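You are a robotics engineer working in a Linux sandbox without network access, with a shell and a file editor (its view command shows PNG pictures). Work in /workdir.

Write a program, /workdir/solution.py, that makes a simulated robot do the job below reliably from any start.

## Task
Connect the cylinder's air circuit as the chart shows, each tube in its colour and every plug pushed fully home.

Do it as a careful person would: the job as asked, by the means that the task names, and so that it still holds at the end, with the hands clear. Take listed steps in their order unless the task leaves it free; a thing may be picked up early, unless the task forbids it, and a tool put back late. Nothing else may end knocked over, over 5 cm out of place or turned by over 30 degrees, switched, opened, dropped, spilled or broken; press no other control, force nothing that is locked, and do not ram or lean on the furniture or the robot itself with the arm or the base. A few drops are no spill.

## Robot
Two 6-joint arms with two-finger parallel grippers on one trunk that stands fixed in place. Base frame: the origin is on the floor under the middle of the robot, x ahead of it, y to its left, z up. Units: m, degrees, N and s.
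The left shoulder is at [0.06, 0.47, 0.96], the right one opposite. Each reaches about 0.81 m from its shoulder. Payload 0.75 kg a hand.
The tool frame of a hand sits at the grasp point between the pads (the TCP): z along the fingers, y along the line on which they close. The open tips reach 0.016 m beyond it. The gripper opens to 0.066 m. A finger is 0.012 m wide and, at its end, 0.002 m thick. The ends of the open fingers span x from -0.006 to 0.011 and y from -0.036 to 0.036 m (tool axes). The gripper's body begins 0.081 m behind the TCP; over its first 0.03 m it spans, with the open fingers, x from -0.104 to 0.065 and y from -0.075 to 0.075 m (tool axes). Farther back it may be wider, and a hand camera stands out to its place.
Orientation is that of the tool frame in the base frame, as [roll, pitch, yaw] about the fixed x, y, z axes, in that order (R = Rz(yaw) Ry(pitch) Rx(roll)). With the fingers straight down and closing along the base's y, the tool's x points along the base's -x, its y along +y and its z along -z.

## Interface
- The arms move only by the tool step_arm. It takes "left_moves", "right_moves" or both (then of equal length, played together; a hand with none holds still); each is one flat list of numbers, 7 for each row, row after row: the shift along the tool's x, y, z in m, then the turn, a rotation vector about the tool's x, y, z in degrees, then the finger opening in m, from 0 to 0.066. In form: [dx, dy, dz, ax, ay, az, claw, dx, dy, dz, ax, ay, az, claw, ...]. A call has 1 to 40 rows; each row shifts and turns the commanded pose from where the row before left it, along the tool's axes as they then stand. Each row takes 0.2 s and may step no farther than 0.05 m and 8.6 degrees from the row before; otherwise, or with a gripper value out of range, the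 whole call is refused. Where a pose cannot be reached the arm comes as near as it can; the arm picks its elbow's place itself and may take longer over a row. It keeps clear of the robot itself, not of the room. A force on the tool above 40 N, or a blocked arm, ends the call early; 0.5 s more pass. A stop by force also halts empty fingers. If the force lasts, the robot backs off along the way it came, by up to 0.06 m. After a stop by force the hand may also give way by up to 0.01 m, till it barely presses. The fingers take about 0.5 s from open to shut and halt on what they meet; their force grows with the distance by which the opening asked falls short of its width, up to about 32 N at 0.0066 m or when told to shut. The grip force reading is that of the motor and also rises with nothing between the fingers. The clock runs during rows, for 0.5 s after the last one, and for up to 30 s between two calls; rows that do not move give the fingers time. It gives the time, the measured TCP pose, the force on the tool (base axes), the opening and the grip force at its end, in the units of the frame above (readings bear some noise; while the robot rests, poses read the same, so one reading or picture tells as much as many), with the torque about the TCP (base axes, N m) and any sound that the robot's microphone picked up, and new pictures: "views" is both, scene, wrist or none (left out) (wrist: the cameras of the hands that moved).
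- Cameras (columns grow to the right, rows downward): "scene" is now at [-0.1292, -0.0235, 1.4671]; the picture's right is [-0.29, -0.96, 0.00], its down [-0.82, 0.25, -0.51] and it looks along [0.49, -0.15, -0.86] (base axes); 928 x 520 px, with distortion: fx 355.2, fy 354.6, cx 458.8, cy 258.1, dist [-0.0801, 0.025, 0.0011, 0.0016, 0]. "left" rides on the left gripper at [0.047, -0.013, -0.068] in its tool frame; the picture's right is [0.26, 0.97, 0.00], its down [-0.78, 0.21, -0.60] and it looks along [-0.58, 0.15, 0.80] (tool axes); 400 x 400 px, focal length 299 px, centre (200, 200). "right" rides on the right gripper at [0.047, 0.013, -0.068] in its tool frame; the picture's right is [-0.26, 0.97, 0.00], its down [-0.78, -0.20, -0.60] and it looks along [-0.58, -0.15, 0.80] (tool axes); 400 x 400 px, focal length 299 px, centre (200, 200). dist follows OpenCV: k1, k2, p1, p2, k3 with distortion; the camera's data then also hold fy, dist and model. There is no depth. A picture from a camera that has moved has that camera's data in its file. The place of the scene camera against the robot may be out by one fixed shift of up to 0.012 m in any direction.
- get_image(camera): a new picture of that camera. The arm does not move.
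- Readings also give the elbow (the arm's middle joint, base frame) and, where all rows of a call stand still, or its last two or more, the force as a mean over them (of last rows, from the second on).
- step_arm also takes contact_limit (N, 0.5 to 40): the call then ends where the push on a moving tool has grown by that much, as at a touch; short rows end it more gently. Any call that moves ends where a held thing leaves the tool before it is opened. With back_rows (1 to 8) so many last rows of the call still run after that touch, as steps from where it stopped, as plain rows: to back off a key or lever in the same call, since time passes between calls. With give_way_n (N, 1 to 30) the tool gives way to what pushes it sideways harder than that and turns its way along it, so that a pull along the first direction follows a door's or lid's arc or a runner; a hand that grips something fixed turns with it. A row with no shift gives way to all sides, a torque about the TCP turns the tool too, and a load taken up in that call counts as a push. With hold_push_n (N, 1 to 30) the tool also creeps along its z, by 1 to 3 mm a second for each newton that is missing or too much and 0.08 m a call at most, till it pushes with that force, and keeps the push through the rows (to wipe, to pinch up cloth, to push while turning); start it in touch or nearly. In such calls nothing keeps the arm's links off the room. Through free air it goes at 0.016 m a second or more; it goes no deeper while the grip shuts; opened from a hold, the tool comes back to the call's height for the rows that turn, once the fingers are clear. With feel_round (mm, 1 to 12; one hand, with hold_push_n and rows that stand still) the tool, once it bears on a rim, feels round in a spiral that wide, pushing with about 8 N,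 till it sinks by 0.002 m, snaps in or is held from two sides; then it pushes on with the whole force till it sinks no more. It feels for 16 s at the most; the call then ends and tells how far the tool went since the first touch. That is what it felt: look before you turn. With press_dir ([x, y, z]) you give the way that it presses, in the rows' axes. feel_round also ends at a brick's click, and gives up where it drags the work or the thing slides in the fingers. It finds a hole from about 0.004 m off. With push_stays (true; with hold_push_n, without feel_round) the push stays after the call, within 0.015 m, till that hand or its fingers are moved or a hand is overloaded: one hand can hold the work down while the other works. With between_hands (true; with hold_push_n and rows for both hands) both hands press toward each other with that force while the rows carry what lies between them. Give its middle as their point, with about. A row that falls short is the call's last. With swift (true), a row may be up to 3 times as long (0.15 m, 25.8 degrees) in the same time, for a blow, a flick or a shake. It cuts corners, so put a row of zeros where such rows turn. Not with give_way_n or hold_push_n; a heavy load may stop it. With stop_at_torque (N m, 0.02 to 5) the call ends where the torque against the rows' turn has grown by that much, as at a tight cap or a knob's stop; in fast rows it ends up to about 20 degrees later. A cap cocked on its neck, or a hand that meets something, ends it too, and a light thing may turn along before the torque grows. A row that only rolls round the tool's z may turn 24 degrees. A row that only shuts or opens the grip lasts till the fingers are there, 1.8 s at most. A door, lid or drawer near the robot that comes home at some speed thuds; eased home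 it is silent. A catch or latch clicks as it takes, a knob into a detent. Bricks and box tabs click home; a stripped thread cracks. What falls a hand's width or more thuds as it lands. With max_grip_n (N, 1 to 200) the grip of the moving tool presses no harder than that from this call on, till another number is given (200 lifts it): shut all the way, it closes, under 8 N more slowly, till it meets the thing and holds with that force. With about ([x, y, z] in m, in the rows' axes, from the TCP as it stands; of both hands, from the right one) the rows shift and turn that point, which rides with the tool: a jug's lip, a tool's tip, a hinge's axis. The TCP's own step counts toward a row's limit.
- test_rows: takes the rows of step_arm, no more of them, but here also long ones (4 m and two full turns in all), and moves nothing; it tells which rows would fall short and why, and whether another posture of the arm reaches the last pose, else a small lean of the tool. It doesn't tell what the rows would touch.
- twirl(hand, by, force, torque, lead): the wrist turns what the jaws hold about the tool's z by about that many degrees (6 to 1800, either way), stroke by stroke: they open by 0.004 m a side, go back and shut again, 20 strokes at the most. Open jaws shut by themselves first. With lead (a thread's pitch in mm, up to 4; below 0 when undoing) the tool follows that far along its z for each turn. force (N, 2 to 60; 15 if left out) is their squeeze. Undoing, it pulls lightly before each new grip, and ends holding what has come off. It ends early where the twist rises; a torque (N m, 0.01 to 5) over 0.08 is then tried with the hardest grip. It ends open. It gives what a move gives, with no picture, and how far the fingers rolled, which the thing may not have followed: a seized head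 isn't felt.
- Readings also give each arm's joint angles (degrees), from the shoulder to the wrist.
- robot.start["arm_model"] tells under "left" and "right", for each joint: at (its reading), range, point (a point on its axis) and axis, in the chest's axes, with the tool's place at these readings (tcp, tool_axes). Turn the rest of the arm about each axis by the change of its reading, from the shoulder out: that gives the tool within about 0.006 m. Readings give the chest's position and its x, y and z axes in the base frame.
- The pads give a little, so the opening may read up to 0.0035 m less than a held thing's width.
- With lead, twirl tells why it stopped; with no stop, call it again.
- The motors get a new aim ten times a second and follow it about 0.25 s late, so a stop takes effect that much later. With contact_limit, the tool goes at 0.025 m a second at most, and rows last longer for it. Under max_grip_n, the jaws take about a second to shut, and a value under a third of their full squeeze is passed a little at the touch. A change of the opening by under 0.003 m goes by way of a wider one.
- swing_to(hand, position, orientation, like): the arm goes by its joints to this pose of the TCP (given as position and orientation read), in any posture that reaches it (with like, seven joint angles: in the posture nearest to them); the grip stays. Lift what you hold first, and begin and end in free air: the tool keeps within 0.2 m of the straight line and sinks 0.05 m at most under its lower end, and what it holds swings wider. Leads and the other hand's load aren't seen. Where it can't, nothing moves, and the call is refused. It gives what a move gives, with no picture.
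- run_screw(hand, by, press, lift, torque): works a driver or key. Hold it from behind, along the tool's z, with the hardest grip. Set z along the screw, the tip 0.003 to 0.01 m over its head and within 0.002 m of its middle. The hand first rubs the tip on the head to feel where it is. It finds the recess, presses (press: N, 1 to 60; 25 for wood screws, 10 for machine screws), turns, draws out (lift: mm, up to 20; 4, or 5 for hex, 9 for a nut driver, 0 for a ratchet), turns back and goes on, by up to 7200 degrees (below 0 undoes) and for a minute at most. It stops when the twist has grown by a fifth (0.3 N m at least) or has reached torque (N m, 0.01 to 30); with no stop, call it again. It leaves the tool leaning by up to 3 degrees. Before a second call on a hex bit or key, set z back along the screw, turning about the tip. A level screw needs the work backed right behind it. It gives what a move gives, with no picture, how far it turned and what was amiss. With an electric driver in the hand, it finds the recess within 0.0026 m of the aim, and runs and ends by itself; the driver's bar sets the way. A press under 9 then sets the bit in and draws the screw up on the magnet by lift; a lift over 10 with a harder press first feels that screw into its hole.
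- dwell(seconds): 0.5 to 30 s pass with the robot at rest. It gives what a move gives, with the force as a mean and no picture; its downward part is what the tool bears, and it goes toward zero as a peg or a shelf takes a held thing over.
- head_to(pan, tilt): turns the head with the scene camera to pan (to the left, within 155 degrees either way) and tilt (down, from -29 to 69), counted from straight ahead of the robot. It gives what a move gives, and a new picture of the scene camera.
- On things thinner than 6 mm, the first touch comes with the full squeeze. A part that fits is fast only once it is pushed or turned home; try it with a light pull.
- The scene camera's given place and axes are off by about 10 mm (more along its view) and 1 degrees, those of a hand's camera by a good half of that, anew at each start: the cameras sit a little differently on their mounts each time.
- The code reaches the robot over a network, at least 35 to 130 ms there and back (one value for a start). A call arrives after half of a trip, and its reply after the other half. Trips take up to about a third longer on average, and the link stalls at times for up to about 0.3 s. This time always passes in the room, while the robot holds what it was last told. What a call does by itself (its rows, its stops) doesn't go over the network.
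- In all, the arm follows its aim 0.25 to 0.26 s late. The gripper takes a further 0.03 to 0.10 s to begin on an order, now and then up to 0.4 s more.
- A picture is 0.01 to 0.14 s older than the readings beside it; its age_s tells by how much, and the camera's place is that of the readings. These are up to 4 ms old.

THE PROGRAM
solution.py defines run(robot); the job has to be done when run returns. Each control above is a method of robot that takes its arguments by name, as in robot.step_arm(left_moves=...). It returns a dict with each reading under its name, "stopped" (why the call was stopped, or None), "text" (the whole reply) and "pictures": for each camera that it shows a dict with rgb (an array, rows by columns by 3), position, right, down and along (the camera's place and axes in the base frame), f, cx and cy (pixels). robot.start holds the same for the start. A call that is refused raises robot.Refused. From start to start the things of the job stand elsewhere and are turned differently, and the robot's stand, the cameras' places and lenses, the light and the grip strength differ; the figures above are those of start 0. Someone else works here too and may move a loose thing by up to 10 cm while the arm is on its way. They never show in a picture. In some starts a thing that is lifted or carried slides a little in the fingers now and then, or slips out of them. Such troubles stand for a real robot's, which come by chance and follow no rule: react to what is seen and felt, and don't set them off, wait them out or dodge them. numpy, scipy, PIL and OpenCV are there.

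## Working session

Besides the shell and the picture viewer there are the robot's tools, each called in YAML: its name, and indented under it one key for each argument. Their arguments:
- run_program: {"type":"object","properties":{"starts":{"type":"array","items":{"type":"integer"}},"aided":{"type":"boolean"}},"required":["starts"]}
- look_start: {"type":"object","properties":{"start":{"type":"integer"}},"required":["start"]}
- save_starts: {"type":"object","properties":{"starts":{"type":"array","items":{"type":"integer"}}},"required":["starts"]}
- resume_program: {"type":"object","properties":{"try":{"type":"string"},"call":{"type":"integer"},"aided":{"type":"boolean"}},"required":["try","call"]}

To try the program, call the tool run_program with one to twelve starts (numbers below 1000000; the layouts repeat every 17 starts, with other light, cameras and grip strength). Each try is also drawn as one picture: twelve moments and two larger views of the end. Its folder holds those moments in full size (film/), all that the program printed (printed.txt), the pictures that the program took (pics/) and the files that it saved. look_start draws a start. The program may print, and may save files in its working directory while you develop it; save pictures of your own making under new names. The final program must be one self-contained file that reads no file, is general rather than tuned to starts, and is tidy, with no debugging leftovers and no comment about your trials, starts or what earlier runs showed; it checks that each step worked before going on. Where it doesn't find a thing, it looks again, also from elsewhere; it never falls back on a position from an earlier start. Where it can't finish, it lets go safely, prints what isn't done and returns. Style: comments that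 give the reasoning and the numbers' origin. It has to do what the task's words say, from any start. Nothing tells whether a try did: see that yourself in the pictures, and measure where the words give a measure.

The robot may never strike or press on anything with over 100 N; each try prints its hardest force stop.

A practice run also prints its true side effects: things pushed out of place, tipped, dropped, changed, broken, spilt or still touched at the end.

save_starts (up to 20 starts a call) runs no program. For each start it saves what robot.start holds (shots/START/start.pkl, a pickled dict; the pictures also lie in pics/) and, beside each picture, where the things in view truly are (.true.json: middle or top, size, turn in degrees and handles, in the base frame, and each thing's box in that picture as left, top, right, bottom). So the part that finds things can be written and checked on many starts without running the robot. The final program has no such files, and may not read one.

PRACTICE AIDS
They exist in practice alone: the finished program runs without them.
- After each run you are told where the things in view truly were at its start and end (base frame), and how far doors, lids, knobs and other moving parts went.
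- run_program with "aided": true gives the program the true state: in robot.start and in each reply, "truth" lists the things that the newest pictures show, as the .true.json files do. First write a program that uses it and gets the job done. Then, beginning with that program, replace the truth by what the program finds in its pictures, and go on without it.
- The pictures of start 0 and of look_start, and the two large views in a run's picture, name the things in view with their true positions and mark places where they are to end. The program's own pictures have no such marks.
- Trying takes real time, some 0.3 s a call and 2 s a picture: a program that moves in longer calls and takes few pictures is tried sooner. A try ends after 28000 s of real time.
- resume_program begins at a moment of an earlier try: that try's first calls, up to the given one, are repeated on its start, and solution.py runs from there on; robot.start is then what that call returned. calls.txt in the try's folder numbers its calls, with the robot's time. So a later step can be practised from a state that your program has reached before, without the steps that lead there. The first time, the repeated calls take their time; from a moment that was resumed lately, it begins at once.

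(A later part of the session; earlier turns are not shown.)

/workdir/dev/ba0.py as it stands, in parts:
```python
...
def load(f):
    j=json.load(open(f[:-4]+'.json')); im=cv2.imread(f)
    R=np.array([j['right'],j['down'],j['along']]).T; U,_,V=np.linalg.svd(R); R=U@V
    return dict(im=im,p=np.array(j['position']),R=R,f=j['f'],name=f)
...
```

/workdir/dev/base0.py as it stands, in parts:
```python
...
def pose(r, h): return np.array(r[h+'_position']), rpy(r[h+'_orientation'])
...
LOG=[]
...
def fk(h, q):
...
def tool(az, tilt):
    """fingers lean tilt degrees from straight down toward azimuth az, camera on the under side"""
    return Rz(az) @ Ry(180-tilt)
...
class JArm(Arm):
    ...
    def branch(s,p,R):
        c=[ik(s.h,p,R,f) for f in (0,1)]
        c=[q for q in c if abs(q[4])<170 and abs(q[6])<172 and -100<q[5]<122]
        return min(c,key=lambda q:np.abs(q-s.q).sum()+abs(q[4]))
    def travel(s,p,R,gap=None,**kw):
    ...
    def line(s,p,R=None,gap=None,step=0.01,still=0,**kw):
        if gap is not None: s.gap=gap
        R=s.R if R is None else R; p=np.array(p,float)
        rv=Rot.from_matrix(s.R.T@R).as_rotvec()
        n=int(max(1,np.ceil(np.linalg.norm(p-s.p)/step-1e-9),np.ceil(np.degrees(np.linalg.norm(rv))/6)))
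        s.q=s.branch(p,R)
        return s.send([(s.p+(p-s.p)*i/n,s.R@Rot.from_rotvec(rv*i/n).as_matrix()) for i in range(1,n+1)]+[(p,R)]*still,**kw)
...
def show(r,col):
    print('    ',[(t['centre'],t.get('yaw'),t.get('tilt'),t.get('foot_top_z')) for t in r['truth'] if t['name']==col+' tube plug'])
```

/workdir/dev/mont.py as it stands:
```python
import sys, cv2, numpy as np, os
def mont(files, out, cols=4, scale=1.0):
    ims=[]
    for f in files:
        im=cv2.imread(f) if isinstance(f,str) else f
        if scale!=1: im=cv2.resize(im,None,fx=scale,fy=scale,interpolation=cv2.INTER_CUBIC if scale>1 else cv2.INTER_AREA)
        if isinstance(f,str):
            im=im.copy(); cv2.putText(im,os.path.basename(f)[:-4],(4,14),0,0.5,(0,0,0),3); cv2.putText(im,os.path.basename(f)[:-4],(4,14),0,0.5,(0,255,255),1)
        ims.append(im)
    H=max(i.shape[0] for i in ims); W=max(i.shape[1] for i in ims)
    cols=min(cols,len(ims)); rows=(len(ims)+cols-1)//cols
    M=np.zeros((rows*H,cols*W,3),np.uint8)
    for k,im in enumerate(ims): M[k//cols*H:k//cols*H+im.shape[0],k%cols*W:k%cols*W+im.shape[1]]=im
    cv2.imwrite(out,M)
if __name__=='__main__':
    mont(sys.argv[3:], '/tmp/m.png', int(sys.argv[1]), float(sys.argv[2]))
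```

View /tmp/m.png

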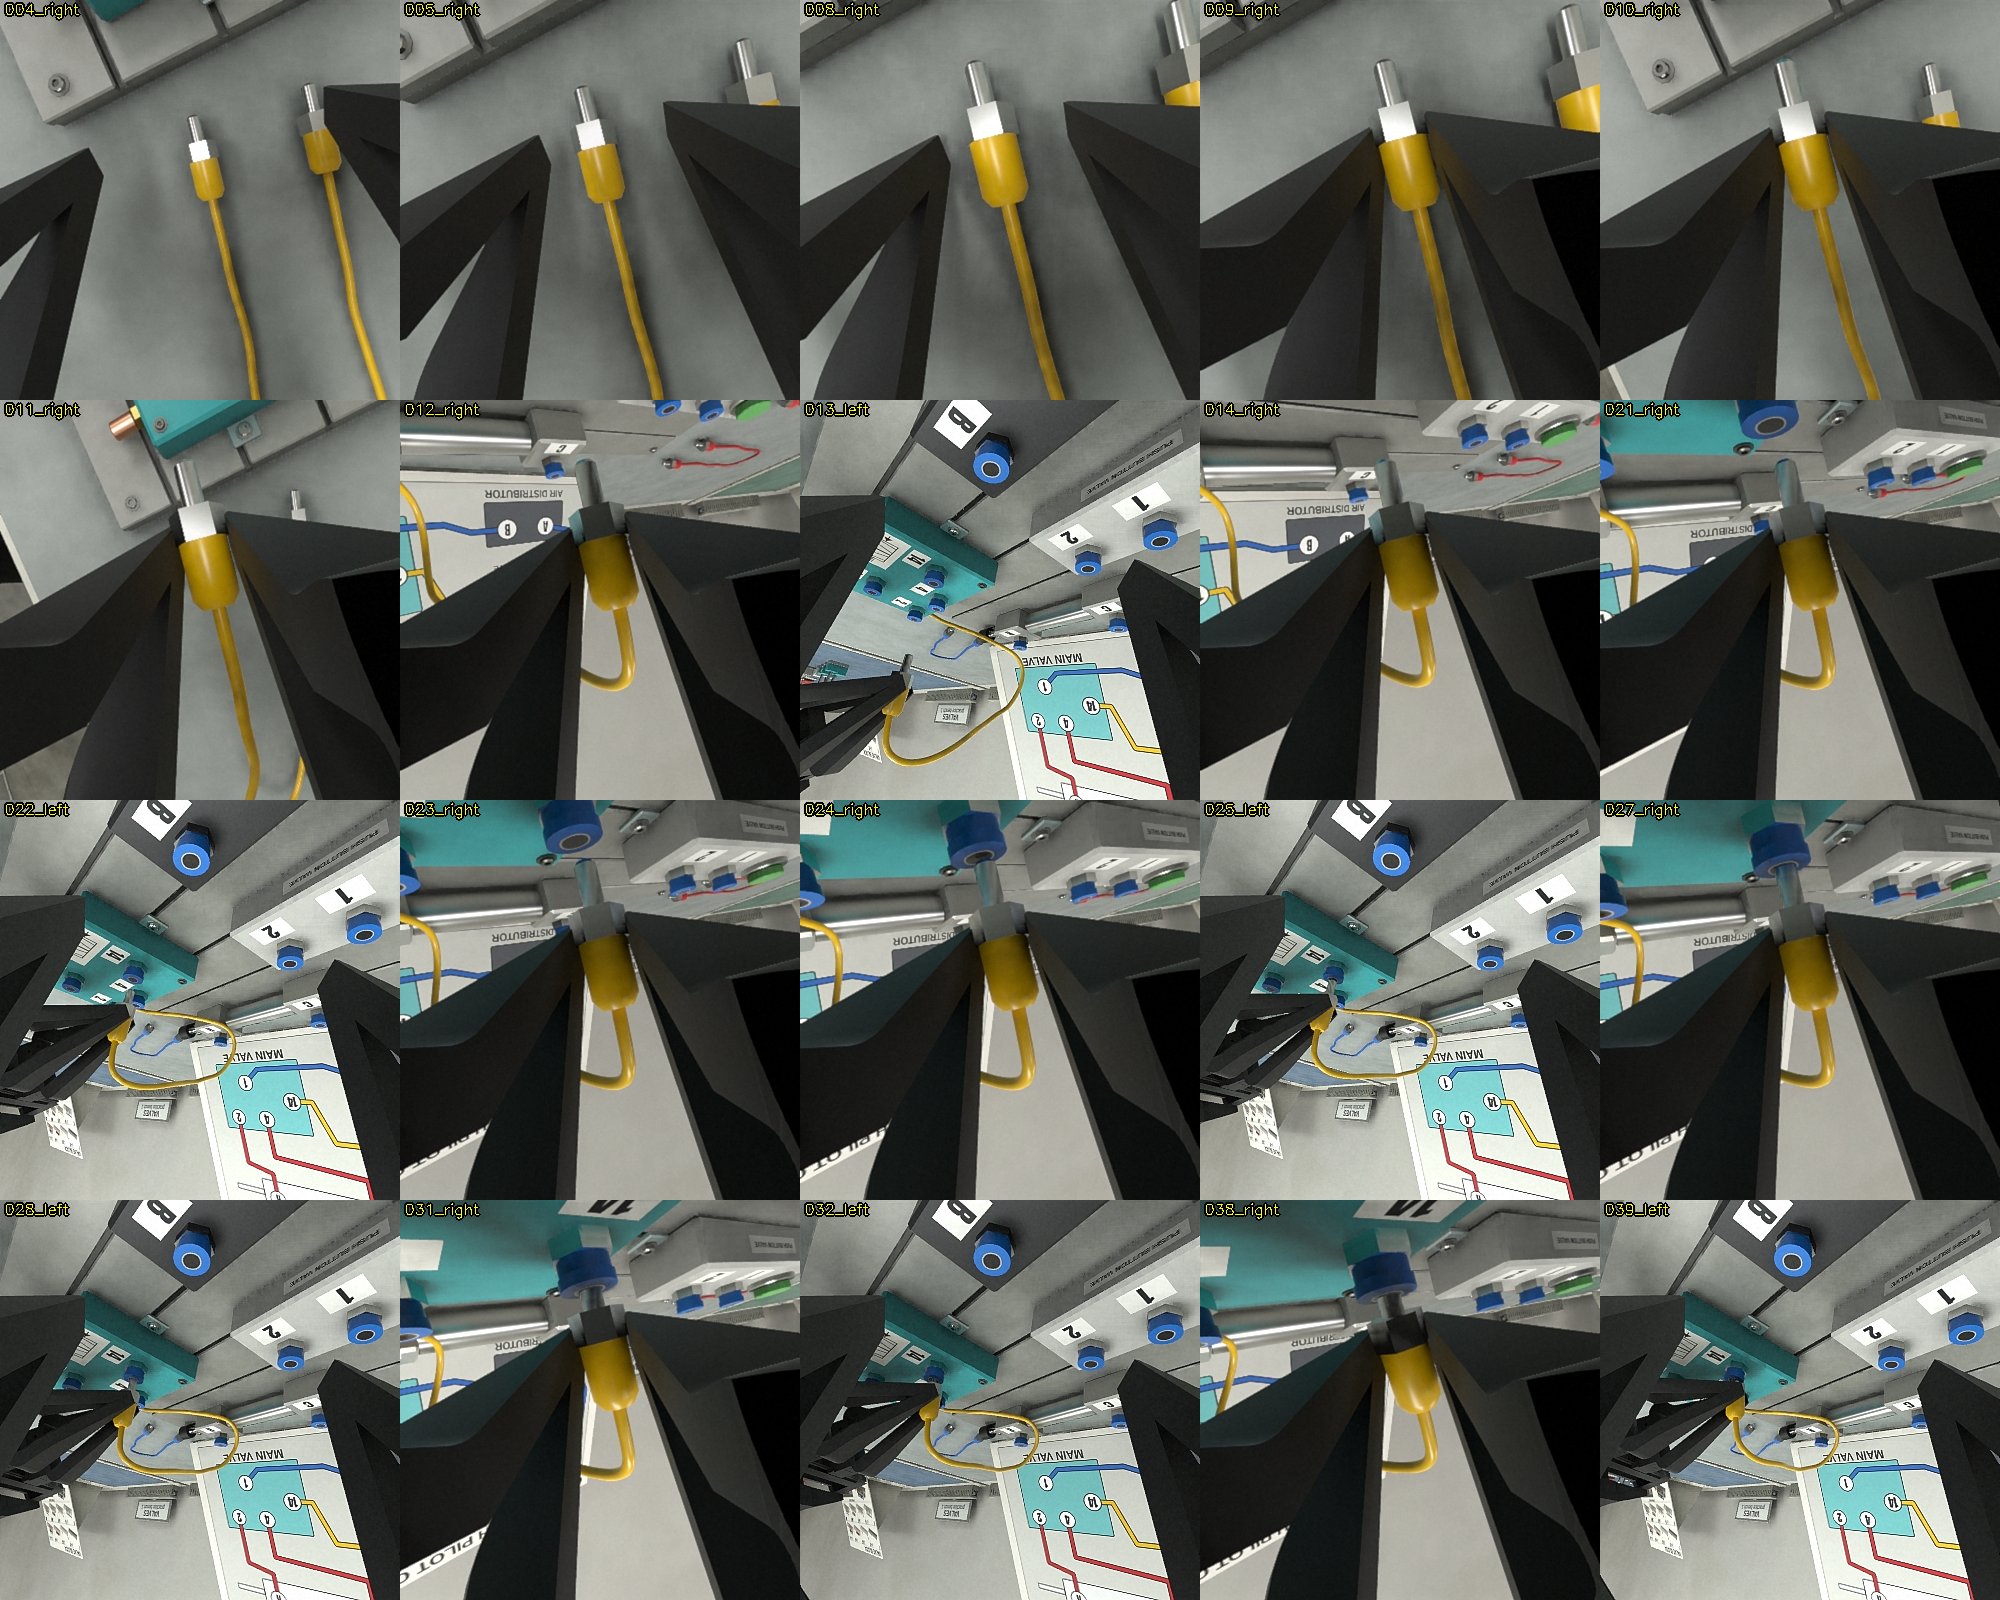

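View /tmp/m2.png

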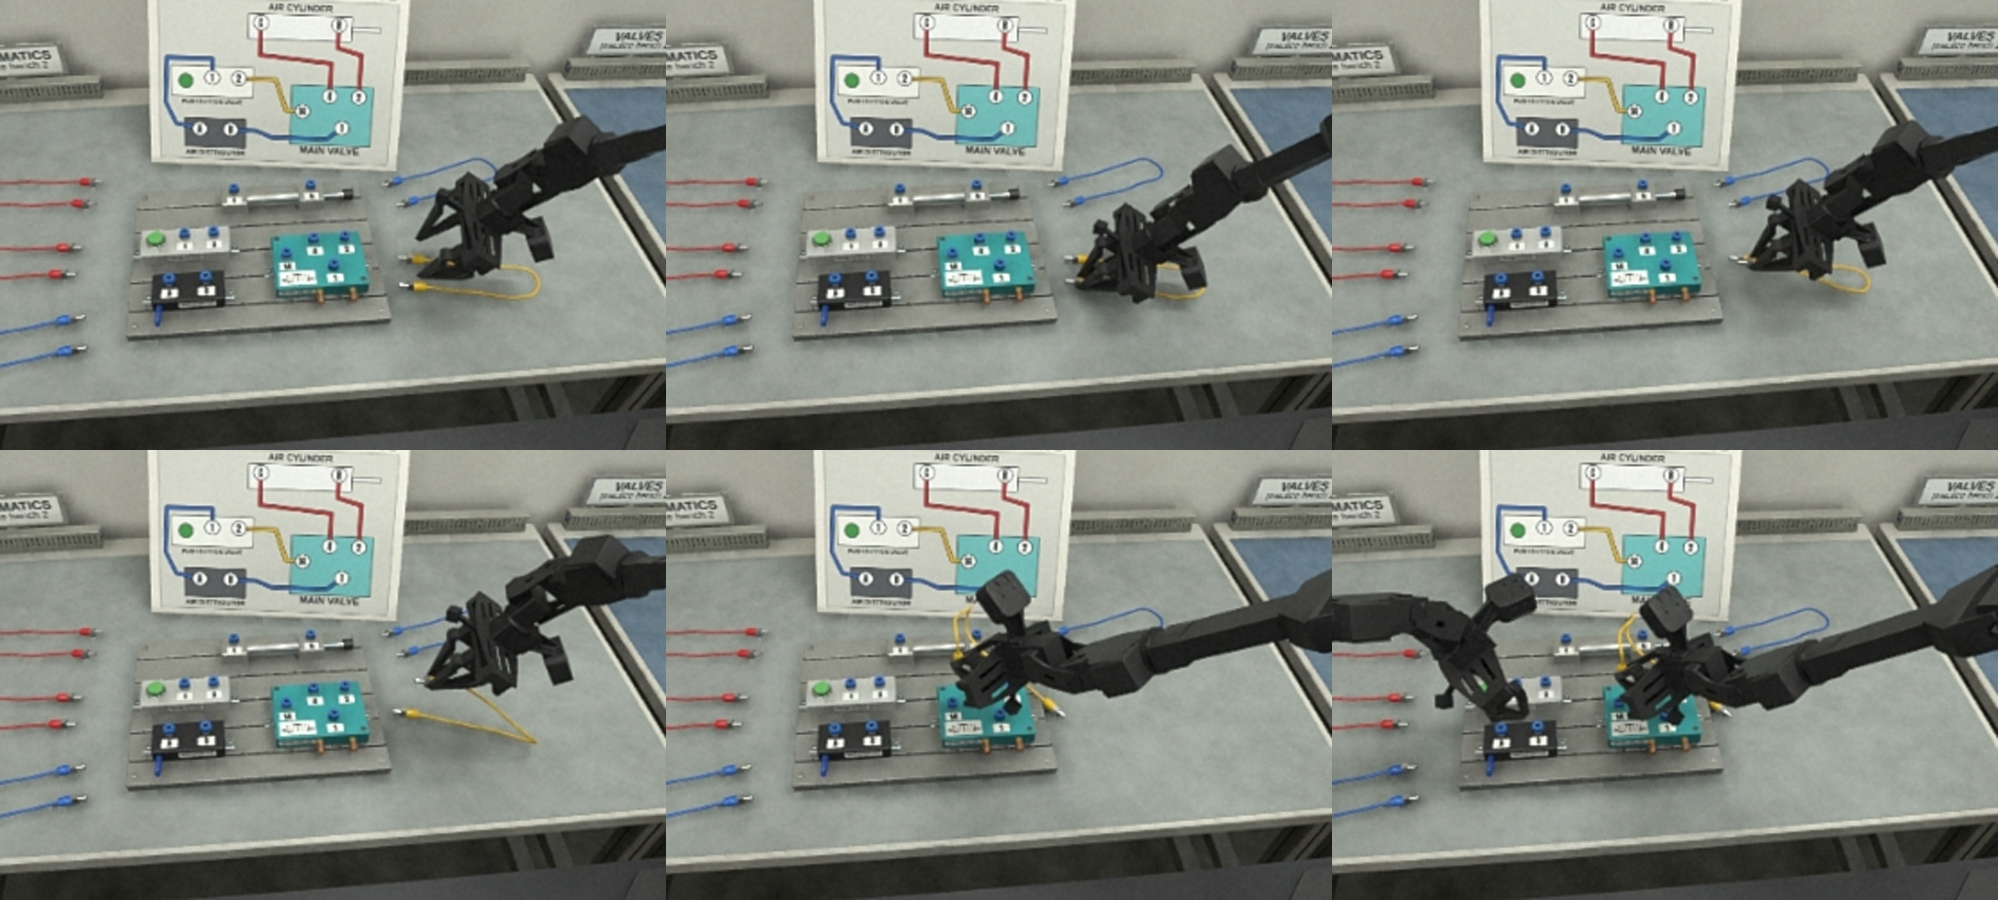

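```bash
cd /workdir; cat >> dev/base0.py <<'EOF'
JI=[0,1,3,4,5,6]
def jac(h,q):
    P,R=fk(h,q)[:2]; J=[]
    for j in JI:
        P1,R1=fk(h,q+1e-3*np.eye(7)[j])[:2]
        J.append(np.r_[P1-P,Rot.from_matrix(R1@R.T).as_rotvec()]/np.radians(1e-3))
    return np.array(J).T
EOF
python3 - <<'EOF'
import sys; sys.path.insert(0,'/workdir/dev')
from base0 import *
np.set_printoptions(suppress=True,linewidth=200)
D=[];T=[]
for tag,h,qc,p,R,r in pickle.load(open('/workdir/runs/004_start0/log.pkl','rb')):
    q=np.array(r[h+'_joint angles'])
    tau=jac(h,q).T@np.r_[r[h+'_force'],r[h+'_moment']]
    print(h[0],(q-qc)[JI].round(1),tau.round(2), r[h+'_moment'])
    if h=='right': D.append((q-qc)[JI]);T.append(tau)
D=np.array(D);T=np.array(T)
for j in range(6):
    a=np.polyfit(T[:,j],D[:,j],1); print(j,a,'k',57.3/a[0],np.std(D[:,j]-np.polyval(a,T[:,j])))
EOF
```

```text
l [ 0.6  0.9  0.4 -0.7 -0.1  0.4] [ 0.08  0.39  0.42  0.05 -0.14  0.01] [0.02, -0.09, 0.01]
r [ 0.1 -0.2 -0.9  0.4  0.8 -0.8] [-0.07 -0.49 -0.53  0.06 -0.03 -0.04] [-0.02, 0.08, 0.1]
r [-0.1 -0.2 -0.8  0.4  0.8 -0.3] [-0.17 -0.56 -0.41 -0.    0.02 -0.07] [0.03, 0.05, 0.12]
r [ 0.  -0.4 -0.6 -0.4  1.1  0.5] [ 0.18 -0.47  0.04 -0.    0.31 -0.03] [0.06, 0.07, 0.09]
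r [ 0.1 -0.4 -0.5 -0.3  0.9  0.7] [-0.5  -0.54  0.15 -0.14  0.13 -0.05] [0.04, 0.08, 0.11]
r [ 0.1 -0.2 -0.5 -0.4  1.   0.7] [ 0.1  -0.27  0.81 -0.19  0.49 -0.04] [0.07, 0.05, 0.09]
r [ 0.1 -0.4 -0.4 -0.4  1.   0.5] [-0.4  -1.65  0.54 -0.2   0.68 -0.04] [0.04, 0.16, 0.15]
r [ 0.2 -0.3 -0.3  1.   0.5 -0.4] [-0.01 -1.88 -1.2   0.37  0.09  0.05] [0.02, -0.08, -0.11]
r [ 0.1  1.4 -0.6  0.5  0.6 -0.2] [ 0.03  0.83 -0.16  0.05 -0.42  0.02] [-0.03, -0.1, -0.09]
r [ 0.1  1.5  0.3  0.8  0.2 -0.7] [ 0.42  1.37  0.94 -0.13  0.02  0.02] [0.0, -0.06, -0.06]
r [-0.1 -0.5  0.3 -0.4  0.7  0.8] [-0.41 -0.07  1.07  0.01  0.4  -0.03] [-0.11, 0.09, 0.02]
l [-0.2  0.3  0.7 -1.8  0.5  1.2] [ 0.18 -0.13  1.11 -0.08  0.78 -0.02] [0.09, 0.05, -0.03]
r [-0.  -0.6 -0.  -0.3  0.7  0.6] [-0.17 -0.89 -0.09  0.04 -0.06  0.02] [-0.08, 0.1, -0.02]
r [-0.1 -0.5  0.3 -0.3  0.6  0.6] [-0.49 -0.37  0.8   0.04  0.22 -0.02] [-0.09, 0.07, 0.01]
r [-0.2 -0.6  0.3 -0.4  0.6  0.8] [-0.61 -0.33  0.82  0.07  0.26 -0.01] [-0.11, 0.11, 0.01]
r [-0.2 -0.5  0.2 -0.4  0.7  0.8] [-0.7  -0.27  0.79  0.07  0.24 -0.01] [-0.08, 0.1, 0.04]
r [-0.2 -0.5  0.1 -0.4  0.6  0.8] [ 0.09 -0.89  0.42 -0.02  0.06 -0.01] [-0.09, 0.1, 0.02]
r [-0.2 -0.4  0.1 -0.4  0.6  0.8] [-0.56 -0.29  0.74  0.06  0.22 -0.  ] [-0.08, 0.1, 0.02]
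r [-0.1 -0.4 -0.2 -0.4  0.7  0.7] [-0.2  -0.38  0.38  0.03  0.13  0.  ] [-0.1, 0.1, -0.01]
r [-0.1 -0.5 -0.2 -0.4  0.8  0.7] [-0.18 -0.63  0.58  0.04  0.15  0.01] [-0.1, 0.12, -0.01]
r [-0.1 -0.5 -0.1 -0.3  0.7  0.7] [ 0.18 -0.33  0.4  -0.01  0.12  0.  ] [-0.09, 0.07, -0.03]
r [-0.1 -0.6 -0.  -0.2  0.6  0.6] [-0.81 -1.1   0.86  0.05  0.13 -0.07] [-0.15, 0.08, 0.04]
r [-0.1 -1.  -0.   0.   0.5  0.3] [-1.21 -2.78  0.33  0.1  -0.22 -0.08] [-0.22, 0.12, 0.03]
r [-0.2 -0.9  0.1  0.   0.5  0.3] [-0.96 -2.12  0.11  0.1  -0.22 -0.05] [-0.14, 0.08, 0.01]
r [-0.2 -1.1 -0.1  0.   0.5  0.3] [-0.76 -3.39  1.19  0.04 -0.18 -0.08] [-0.17, 0.08, 0.04]
r [-0.2 -1.5 -0.   0.1  0.3  0.3] [-0.75 -4.97  0.52  0.06 -0.61 -0.07] [-0.17, 0.09, 0.03]
r [-0.2 -1.7 -0.1  0.1  0.2  0.2] [-0.32 -6.38  0.8   0.03 -0.8  -0.03] [-0.16, 0.12, 0.0]
r [-0.1 -2.2  0.1  0.1  0.3  0.2] [-0.26 -7.17  0.62 -0.02 -0.99 -0.07] [-0.17, 0.11, 0.05]
r [-0.1 -2.4  0.1  0.   0.1  0.2] [-0.71 -8.74 -0.32  0.05 -1.54 -0.07] [-0.13, 0.06, 0.05]
0 [ 0.19900717 -0.00966606] k 287.9293290168472 0.11920013369264168
1 [ 0.29099345 -0.10187677] k 196.91164981967702 0.3963934144186172
2 [ 0.35440229 -0.25441735] k 161.680670881262 0.2775313466780968
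3 [ 1.4990373  -0.10254099] k 38.22453243574884 0.3668075851419366
4 [0.40702769 0.64327287] k 140.77666468447146 0.1479938279398014
5 [-0.23217913  0.35559822] k -246.79220346395488 0.4473675753335117
```

```bash
cd /workdir; cat runs/004_start0/calls.txt | tr '\n' ';'; cat >> dev/base0.py <<'EOF'
def restore(robot,run):
    A={}
    for h in ('left','right'):
        a=JArm.__new__(JArm); a.robot=robot; a.h=h; a.r=robot.start; a.gap=0.066; A[h]=a
        a.p,a.R=pose(robot.start,h); a.q=np.array(robot.start[h+'_joint angles'])
    for tag,h,q,p,R,r in pickle.load(open(f'/workdir/runs/{run}/log.pkl','rb')):
        if r['t']<=robot.start['t']+0.05: A[h].q,A[h].p,A[h].R=q,p,R
    return A['left'],A['right']
KJ=np.array([290,230,200,40,140,40.])
def said(r): return [l for l in r['text'].split('\n') if not l.startswith(('left','right','chest','head','t:'))]
EOF
cat dev/base0.py > solution.py; cat >> solution.py <<'EOF'
def run(robot):
    L,R=restore(robot,'004_start0'); R.gap=0
    q0=R.q.copy(); p0=R.p.copy(); T=R.R.copy()
    for i in range(14):
        dz=min(i+1,4)*0.0025; F=max(0,i-1)*3.0
        q=R.branch(p0-[0,0,dz],T); q[JI]+=np.degrees(jac('right',q).T@[0,0,-F,0,0,0]/KJ)
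        p,T1=fk('right',q)[:2]
        r=R.line(p,T1,views='wrist',step=0.003,tag=f'F{F}'); show(r,'yellow'); print(said(r),r['right_position'],r['right_orientation'])
        if r['stopped']: break
    q=R.branch(p0-[0,0,0.008],T)
    r=R.line(p0-[0,0,0.008],T,views='wrist',step=0.01); show(r,'yellow')
    r=R.line(R.p,gap=0.03,views='wrist'); show(r,'yellow')
    r=R.line(R.p-T[:,2]*0.04+[0,0,0.03],views='both'); show(r,'yellow')
    robot.get_image(camera='left')
    r=R.travel([0.3,-0.4,1.0],tool(20,30),views='both'); show(r,'yellow')
    r=L.travel([0.3,0.4,1.0],tool(-20,30),views='both'); show(r,'yellow')
    pickle.dump(LOG, open('log.pkl','wb'))
EOF
```

```text
1 3.0 s step_arm;2 4.2 s head_to;3 9.1 s step_arm;4 10.4 s step_arm;5 11.8 s step_arm;6 13.0 s step_arm;7 14.0 s step_arm;8 14.8 s step_arm;9 15.9 s step_arm;10 17.7 s step_arm;11 19.7 s step_arm;12 26.8 s step_arm;13 31.2 s step_arm;14 33.0 s step_arm;15 34.8 s step_arm;16 35.8 s step_arm;17 36.6 s step_arm;18 37.4 s step_arm;19 38.2 s step_arm;20 39.0 s step_arm;21 39.0 s get_image;22 40.0 s step_arm;23 41.0 s step_arm;24 41.1 s get_image;25 42.1 s step_arm;26 43.1 s step_arm;27 43.2 s get_image;28 44.2 s step_arm;29 45.2 s step_arm;30 45.3 s get_image;31 46.3 s step_arm;32 47.3 s step_arm;33 47.3 s get_image;34 48.3 s step_arm;35 49.3 s step_arm;36 49.4 s get_image;
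```

resume_program:
  try: "004_start0"
  call: 25
  aided: true

```text
start 0: the program ran to its end; ended at 72 s after 20 calls; force stops 0; side effects: none; picture: runs/005_start0/film.png
truly, at the start (base frame, m): blue air tube middle [0.377, 0.332, 0.743]; blue tube plug middle [0.369, 0.221, 0.746], turned 9.0 degrees; blue tube plug middle [0.421, 0.229, 0.746], turned 9.0 degrees; blue air tube middle [0.67, -0.38, 0.743]; blue tube plug middle [0.611, -0.284, 0.746], turned 18.0 degrees; blue tube plug middle [0.66, -0.268, 0.746], turned 18.0 degrees; yellow air tube middle [0.446, -0.365, 0.743]; yellow tube plug middle [0.44, -0.253, 0.746], turned -10.0 degrees; yellow tube plug middle [0.491, -0.263, 0.746], turned -10.0 degrees; red air tube middle [0.687, 0.343, 0.743]; red tube plug middle [0.65, 0.238, 0.746], turned -6.0 degrees; red tube plug middle [0.701, 0.232, 0.746], turned -6.0 degrees; red air tube middle [0.535, 0.359, 0.743]; red tube plug middle [0.503, 0.252, 0.746], turned -4.0 degrees; red tube plug middle [0.555, 0.249, 0.746], turned -4.0 degrees; hand wheel middle [0.46, 0.885, 0.747], turned -90.0 degrees
truly, at the end (base frame, m): blue air tube middle [0.377, 0.332, 0.743]; blue tube plug middle [0.369, 0.221, 0.746], turned 9.0 degrees; blue tube plug middle [0.421, 0.229, 0.746], turned 9.0 degrees; blue air tube middle [0.67, -0.38, 0.743]; blue tube plug middle [0.611, -0.284, 0.746], turned 18.0 degrees; blue tube plug middle [0.66, -0.268, 0.746], turned 18.0 degrees; yellow air tube middle [0.554, -0.119, 0.801]; yellow tube plug middle [0.481, -0.074, 0.799], turned 64.0 degrees; yellow tube plug middle [0.494, -0.23, 0.749], turned -13.0 degrees; red air tube middle [0.687, 0.343, 0.743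]; red tube plug middle [0.65, 0.238, 0.746], turned -6.0 degrees; red tube plug middle [0.701, 0.232, 0.746], turned -6.0 degrees; red air tube middle [0.535, 0.359, 0.743]; red tube plug middle [0.503, 0.252, 0.746], turned -4.0 degrees; red tube plug middle [0.555, 0.249, 0.746], turned -4.0 degrees
  43. 110.   1. -22.  -1.]
     [([0.481, -0.074, 0.798], 65.0, 1, [0.779, 0.818]), ([0.494, -0.23, 0.749], -13.0, 69, [0.733, 0.766])]
[] [0.4749, -0.0775, 0.8039] [179.7, 58.0, -137.0]
F30.0 r cmd [ 0.4463 -0.1012  0.7384] err [28.5 23.6 65.6] dq [-0.2 -4.7 -2.7 -0.  -1.8 -0.1] F [13.9, 9.9, 27.8] gap 0.0135  t 56.2 real 1.5 [ 44.  43. 110.   1. -22.  -1.]
     [([0.481, -0.074, 0.798], 64.0, 1, [0.779, 0.818]), ([0.494, -0.23, 0.749], -13.0, 69, [0.733, 0.766])]
[] [0.4748, -0.0776, 0.804] [180.0, 58.0, -136.9]
F33.0 r cmd [ 0.4432 -0.1041  0.7324] err [31.6 26.4 71.6] dq [-0.3 -5.2 -3.  -0.5 -2.1  0. ] F [17.1, 12.8, 31.0] gap 0.0135  t 57.5 real 1.1 [ 44.  44. 110.   1. -22.  -1.]
     [([0.481, -0.074, 0.799], 64.0, 1, [0.779, 0.818]), ([0.494, -0.23, 0.749], -13.0, 69, [0.733, 0.766])]
[] [0.4748, -0.0777, 0.804] [-179.6, 58.1, -136.3]
F36.0 r cmd [ 0.4401 -0.1071  0.7266] err [34.5 29.3 77.5] dq [-0.3 -5.6 -3.2 -0.2 -2.4 -0.1] F [19.4, 14.5, 30.4] gap 0.0135  t 58.7 real 1.2 [ 44.  44. 111.   1. -22.  -1.]
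     [([0.481, -0.074, 0.799], 64.0, 1, [0.779, 0.818]), ([0.494, -0.23, 0.749], -13.0, 69, [0.733, 0.766])]
[] [0.4746, -0.0778, 0.8041] [-179.7, 58.1, -136.6]
 r cmd [ 0.4734 -0.0752  0.8032] err [ 1.  -1.7  0.4] dq [-0.3 -0.   0.1 -0.8  0.   0.7] F [-0.1, -2.1, 1.9] gap 0.0135  t 61.1 real 1.9 [ 44.  39. 107.   1. -24.  -1.]
     [([0.481, -0.074, 0.799], 64.0, 2, [0.779, 0.818]), ([0.494, -0.23, 0.749], -13.0, 69, [0.733, 0.766])]
 r cmd [ 0.4734 -0.0752  0.8032] err [-0.2 -1.1 -0.6] dq [-0.  -0.   0.  -0.1  0.4  0.2] F [-2.4, -2.8, 0.9] gap 0.0305  t 62.1 real 1.1 [ 44.  39. 107.   1. -24.  -1.]
     [([0.481, -0.074, 0.799], 64.0, 1, [0.779, 0.818]), ([0.494, -0.23, 0.749], -13.0, 69, [0.733, 0.766])]
 r cmd [ 0.4488 -0.0985  0.8544] err [ 0.4  0.  -8.4] dq [ 0.   1.2 -0.6 -0.   0.4  0.2] F [2.9, 3.0, -2.7] gap 0.0305  t 64.0 real 2.2 [ 44.  27. 116.   1. -21.  -1.]
     [([0.481, -0.074, 0.799], 64.0, 1, [0.779, 0.818])]
 r cmd [ 0.3 -0.4  1. ] err [0.7 2.9 0.7] dq [ 0.2  0.2 -0.2  0.7 -0.2 -0.4] F [2.6, 0.3, 0.8] gap 0.0305  t 67.8 real 2.6 [ 14. -39. 140.   4.  49.  -8.]
     [([0.481, -0.074, 0.799], 64.0, 1, [0.779, 0.818]), ([0.494, -0.23, 0.749], -13.0, 69, [0.733, 0.766])]
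 l cmd [0.3 0.4 1. ] err [ 1.9 -0.9 -1.4] dq [ 1.   1.  -0.5 -1.4  0.1  0.8] F [2.4, 0.4, 0.4] gap 0.0659  t 71.6 real 2.6 [ 14. -39. 140.   4.  49.  -8.]
     [([0.481, -0.074, 0.799], 64.0, 1, [0.779, 0.818]), ([0.494, -0.23, 0.749], -13.0, 69, [0.733, 0.766])]
```

```bash
cd /workdir; cut -c1-230 runs/005_start0/printed.txt | head -36; ls runs/005_start0/pics | grep png | tr '\n' ' '; python3 dev/mont.py 5 1 $(ls runs/005_start0/pics/*png | grep -v 'scene' | tail -20); python3 - <<'EOF'
import sys,glob; sys.path.insert(0,'/workdir/dev')
from mont import *
mont([cv2.imread(f)[120:370,300:670] for f in sorted(glob.glob('/workdir/runs/005_start0/pics/*scene.png'))[-2:]],'/tmp/m2.png',3,2.5)
EOF
```

```text
F0.0 r cmd [ 0.4734 -0.0752  0.8087] err [ 1.7 -0.5  7.3] dq [-0.1 -0.9  0.  -0.   0.6  0.3] F [-4.1, -7.1, 6.3] gap 0.0135  t 42.9 real 1.0 [ 44.  38. 107.   1. -23.  -1.]
     [([0.481, -0.073, 0.81], 66.0, 2, [0.79, 0.83]), ([0.494, -0.23, 0.749], -14.0, 69, [0.733, 0.766])]
[] [0.4751, -0.0757, 0.816] [179.3, 58.3, -137.6]
F0.0 r cmd [ 0.4734 -0.0752  0.8062] err [ 2.2 -0.6  7.1] dq [-0.2 -0.9  0.   0.   0.6  0.3] F [-3.1, -4.5, 5.4] gap 0.0135  t 43.7 real 1.4 [ 44.  38. 107.   1. -23.  -1.]
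     [([0.482, -0.074, 0.808], 66.0, 2, [0.788, 0.828]), ([0.494, -0.23, 0.749], -13.0, 69, [0.733, 0.766])]
[] [0.4756, -0.0758, 0.8133] [179.4, 58.3, -137.6]
F3.0 r cmd [ 0.471  -0.0776  0.7971] err [ 4.6  1.7 12.8] dq [-0.1 -1.1 -0.3  0.5 -0.  -0.2] F [-2.9, -4.9, 7.8] gap 0.0135  t 45.1 real 2.2 [ 44.  39. 108.   1. -24.  -1.]
     [([0.482, -0.074, 0.804], 66.0, 2, [0.784, 0.824]), ([0.494, -0.23, 0.749], -13.0, 69, [0.733, 0.766])]
[] [0.4756, -0.0759, 0.8099] [179.6, 58.5, -137.5]
F6.0 r cmd [ 0.4685 -0.08    0.7881] err [ 7.2  4.3 20.4] dq [-0.2 -1.6 -0.5 -0.1 -0.3  0.1] F [-2.2, -5.1, 11.4] gap 0.0135  t 46.5 real 1.4 [ 44.  40. 108.   1. -24.  -1.]
     [([0.482, -0.073, 0.803], 66.0, 3, [0.783, 0.823]), ([0.494, -0.23, 0.749], -13.0, 69, [0.733, 0.766])]
[] [0.4757, -0.0757, 0.8085] [179.9, 58.6, -137.0]
F9.0 r cmd [ 0.4659 -0.0825  0.7817] err [ 9.2  6.  23.3] dq [-0.1 -1.7 -0.8  0.2 -0.4  0. ] F [2.8, 1.5, 9.5] gap 0.0135  t 47.9 real 1.3 [ 44.  40. 108.   1. -23.  -1.]
     [([0.481, -0.074, 0.799], 66.0, 1, [0.779, 0.819]), ([0.494, -0.23, 0.749], -13.0, 69, [0.733, 0.766])]
['heard: snap'] [0.4751, -0.0765, 0.805] [179.6, 58.3, -137.4]
F12.0 r cmd [ 0.4633 -0.085   0.7753] err [11.7  8.4 29.2] dq [-0.3 -2.1 -1.1 -0.6 -0.6  0.5] F [4.7, 1.6, 11.2] gap 0.0135  t 49.1 real 1.1 [ 44.  41. 108.   1. -23.  -1.]
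     [([0.481, -0.074, 0.799], 66.0, 0, [0.779, 0.818]), ([0.494, -0.23, 0.749], -13.0, 69, [0.733, 0.766])]
[] [0.475, -0.0766, 0.8045] [179.6, 58.2, -137.2]
F15.0 r cmd [ 0.4606 -0.0876  0.769 ] err [14.4 10.9 35.5] dq [-0.2 -2.5 -1.4  0.  -0.9  0.1] F [6.9, 3.4, 15.8] gap 0.0135  t 50.3 real 1.5 [ 44.  41. 109.   1. -23.  -1.]
     [([0.481, -0.074, 0.798], 65.0, 0, [0.779, 0.818]), ([0.494, -0.23, 0.749], -13.0, 69, [0.733, 0.766])]
[] [0.475, -0.0767, 0.8045] [179.7, 58.2, -137.3]
F18.0 r cmd [ 0.4578 -0.0902  0.7627] err [17.3 13.4 41.8] dq [-0.3 -2.9 -1.7 -0.5 -1.1  0.5] F [7.1, 4.6, 17.4] gap 0.0135  t 51.5 real 1.1 [ 44.  41. 109.   1. -23.  -1.]
     [([0.481, -0.074, 0.798], 65.0, 0, [0.779, 0.818]), ([0.494, -0.23, 0.749], -13.0, 69, [0.733, 0.766])]
[] [0.4751, -0.0768, 0.8045] [179.7, 58.2, -137.1]
F21.0 r cmd [ 0.455  -0.0929  0.7566] err [20.  16.  47.9] dq [-0.2 -3.3 -2.  -0.3 -1.3  0.4] F [6.9, 5.5, 19.9] gap 0.0135  t 52.6 real 1.2 [ 44.  42. 109.   1. -23.  -1.]
     [([0.481, -0.074, 0.798], 65.0, 0, [0.779, 0.818]), ([0.494, -0.23, 0.749], -13.0, 69, [0.733, 0.766])]
[] [0.475, -0.0769, 0.8045] [179.6, 58.2, -137.3]
F24.0 r cmd [ 0.4521 -0.0956  0.7504] err [22.9 18.4 53.8] dq [-0.3 -3.8 -2.2 -0.3 -1.5  0.2] F [8.6, 7.0, 23.4] gap 0.0135  t 53.8 real 1.1 [ 44.  42. 110.   1. -22.  -1.]
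     [([0.481, -0.074, 0.798], 65.0, 1, [0.779, 0.818]), ([0.494, -0.23, 0.749], -13.0, 69, [0.733, 0.766])]
[] [0.475, -0.0772, 0.8042] [179.9, 58.1, -137.0]
F27.0 r cmd [ 0.4492 -0.0984  0.7444] err [25.7 20.9 59.5] dq [-0.4 -4.3 -2.4 -0.9 -1.6  0.7] F [12.1, 8.4, 23.5] gap 0.0135  t 55.0 real 1.2 [ 44.  43. 110.   1. -22.  -1.]
     [([0.481, -0.074, 0.798], 65.0, 1, [0.779, 0.818]), ([0.494, -0.23, 0.749], -13.0, 69, [0.733, 0.766])]
[] [0.4749, -0.0775, 0.8039] [179.7, 58.0, -137.0]
F30.0 r cmd [ 0.4463 -0.1012  0.7384] err [28.5 23.6 65.6] dq [-0.2 -4.7 -2.7 -0.  -1.8 -0.1] F [13.9, 9.9, 27.8] gap 0.0135  t 56.2 real 1.5 [ 44.  43. 110.   1. -22.  -1.]
     [([0.481, -0.074, 0.798], 64.0, 1, [0.779, 0.818]), ([0.494, -0.23, 0.749], -13.0, 69, [0.733, 0.766])]
[] [0.4748, -0.0776, 0.804] [180.0, 58.0, -136.9]
031_right.png 032_right.png 033_right.png 035_right.png 036_right.png 037_right.png 038_right.png 040_right.png 041_right.png 042_right.png 043_right.png 044_right.png 046_right.png 047_right.png 048_right.png 049_right.png 051_right.png 052_right.png 052_scene.png 053_left.png 054_right.png 054_scene.png 055_left.png 055_scene.png 
```

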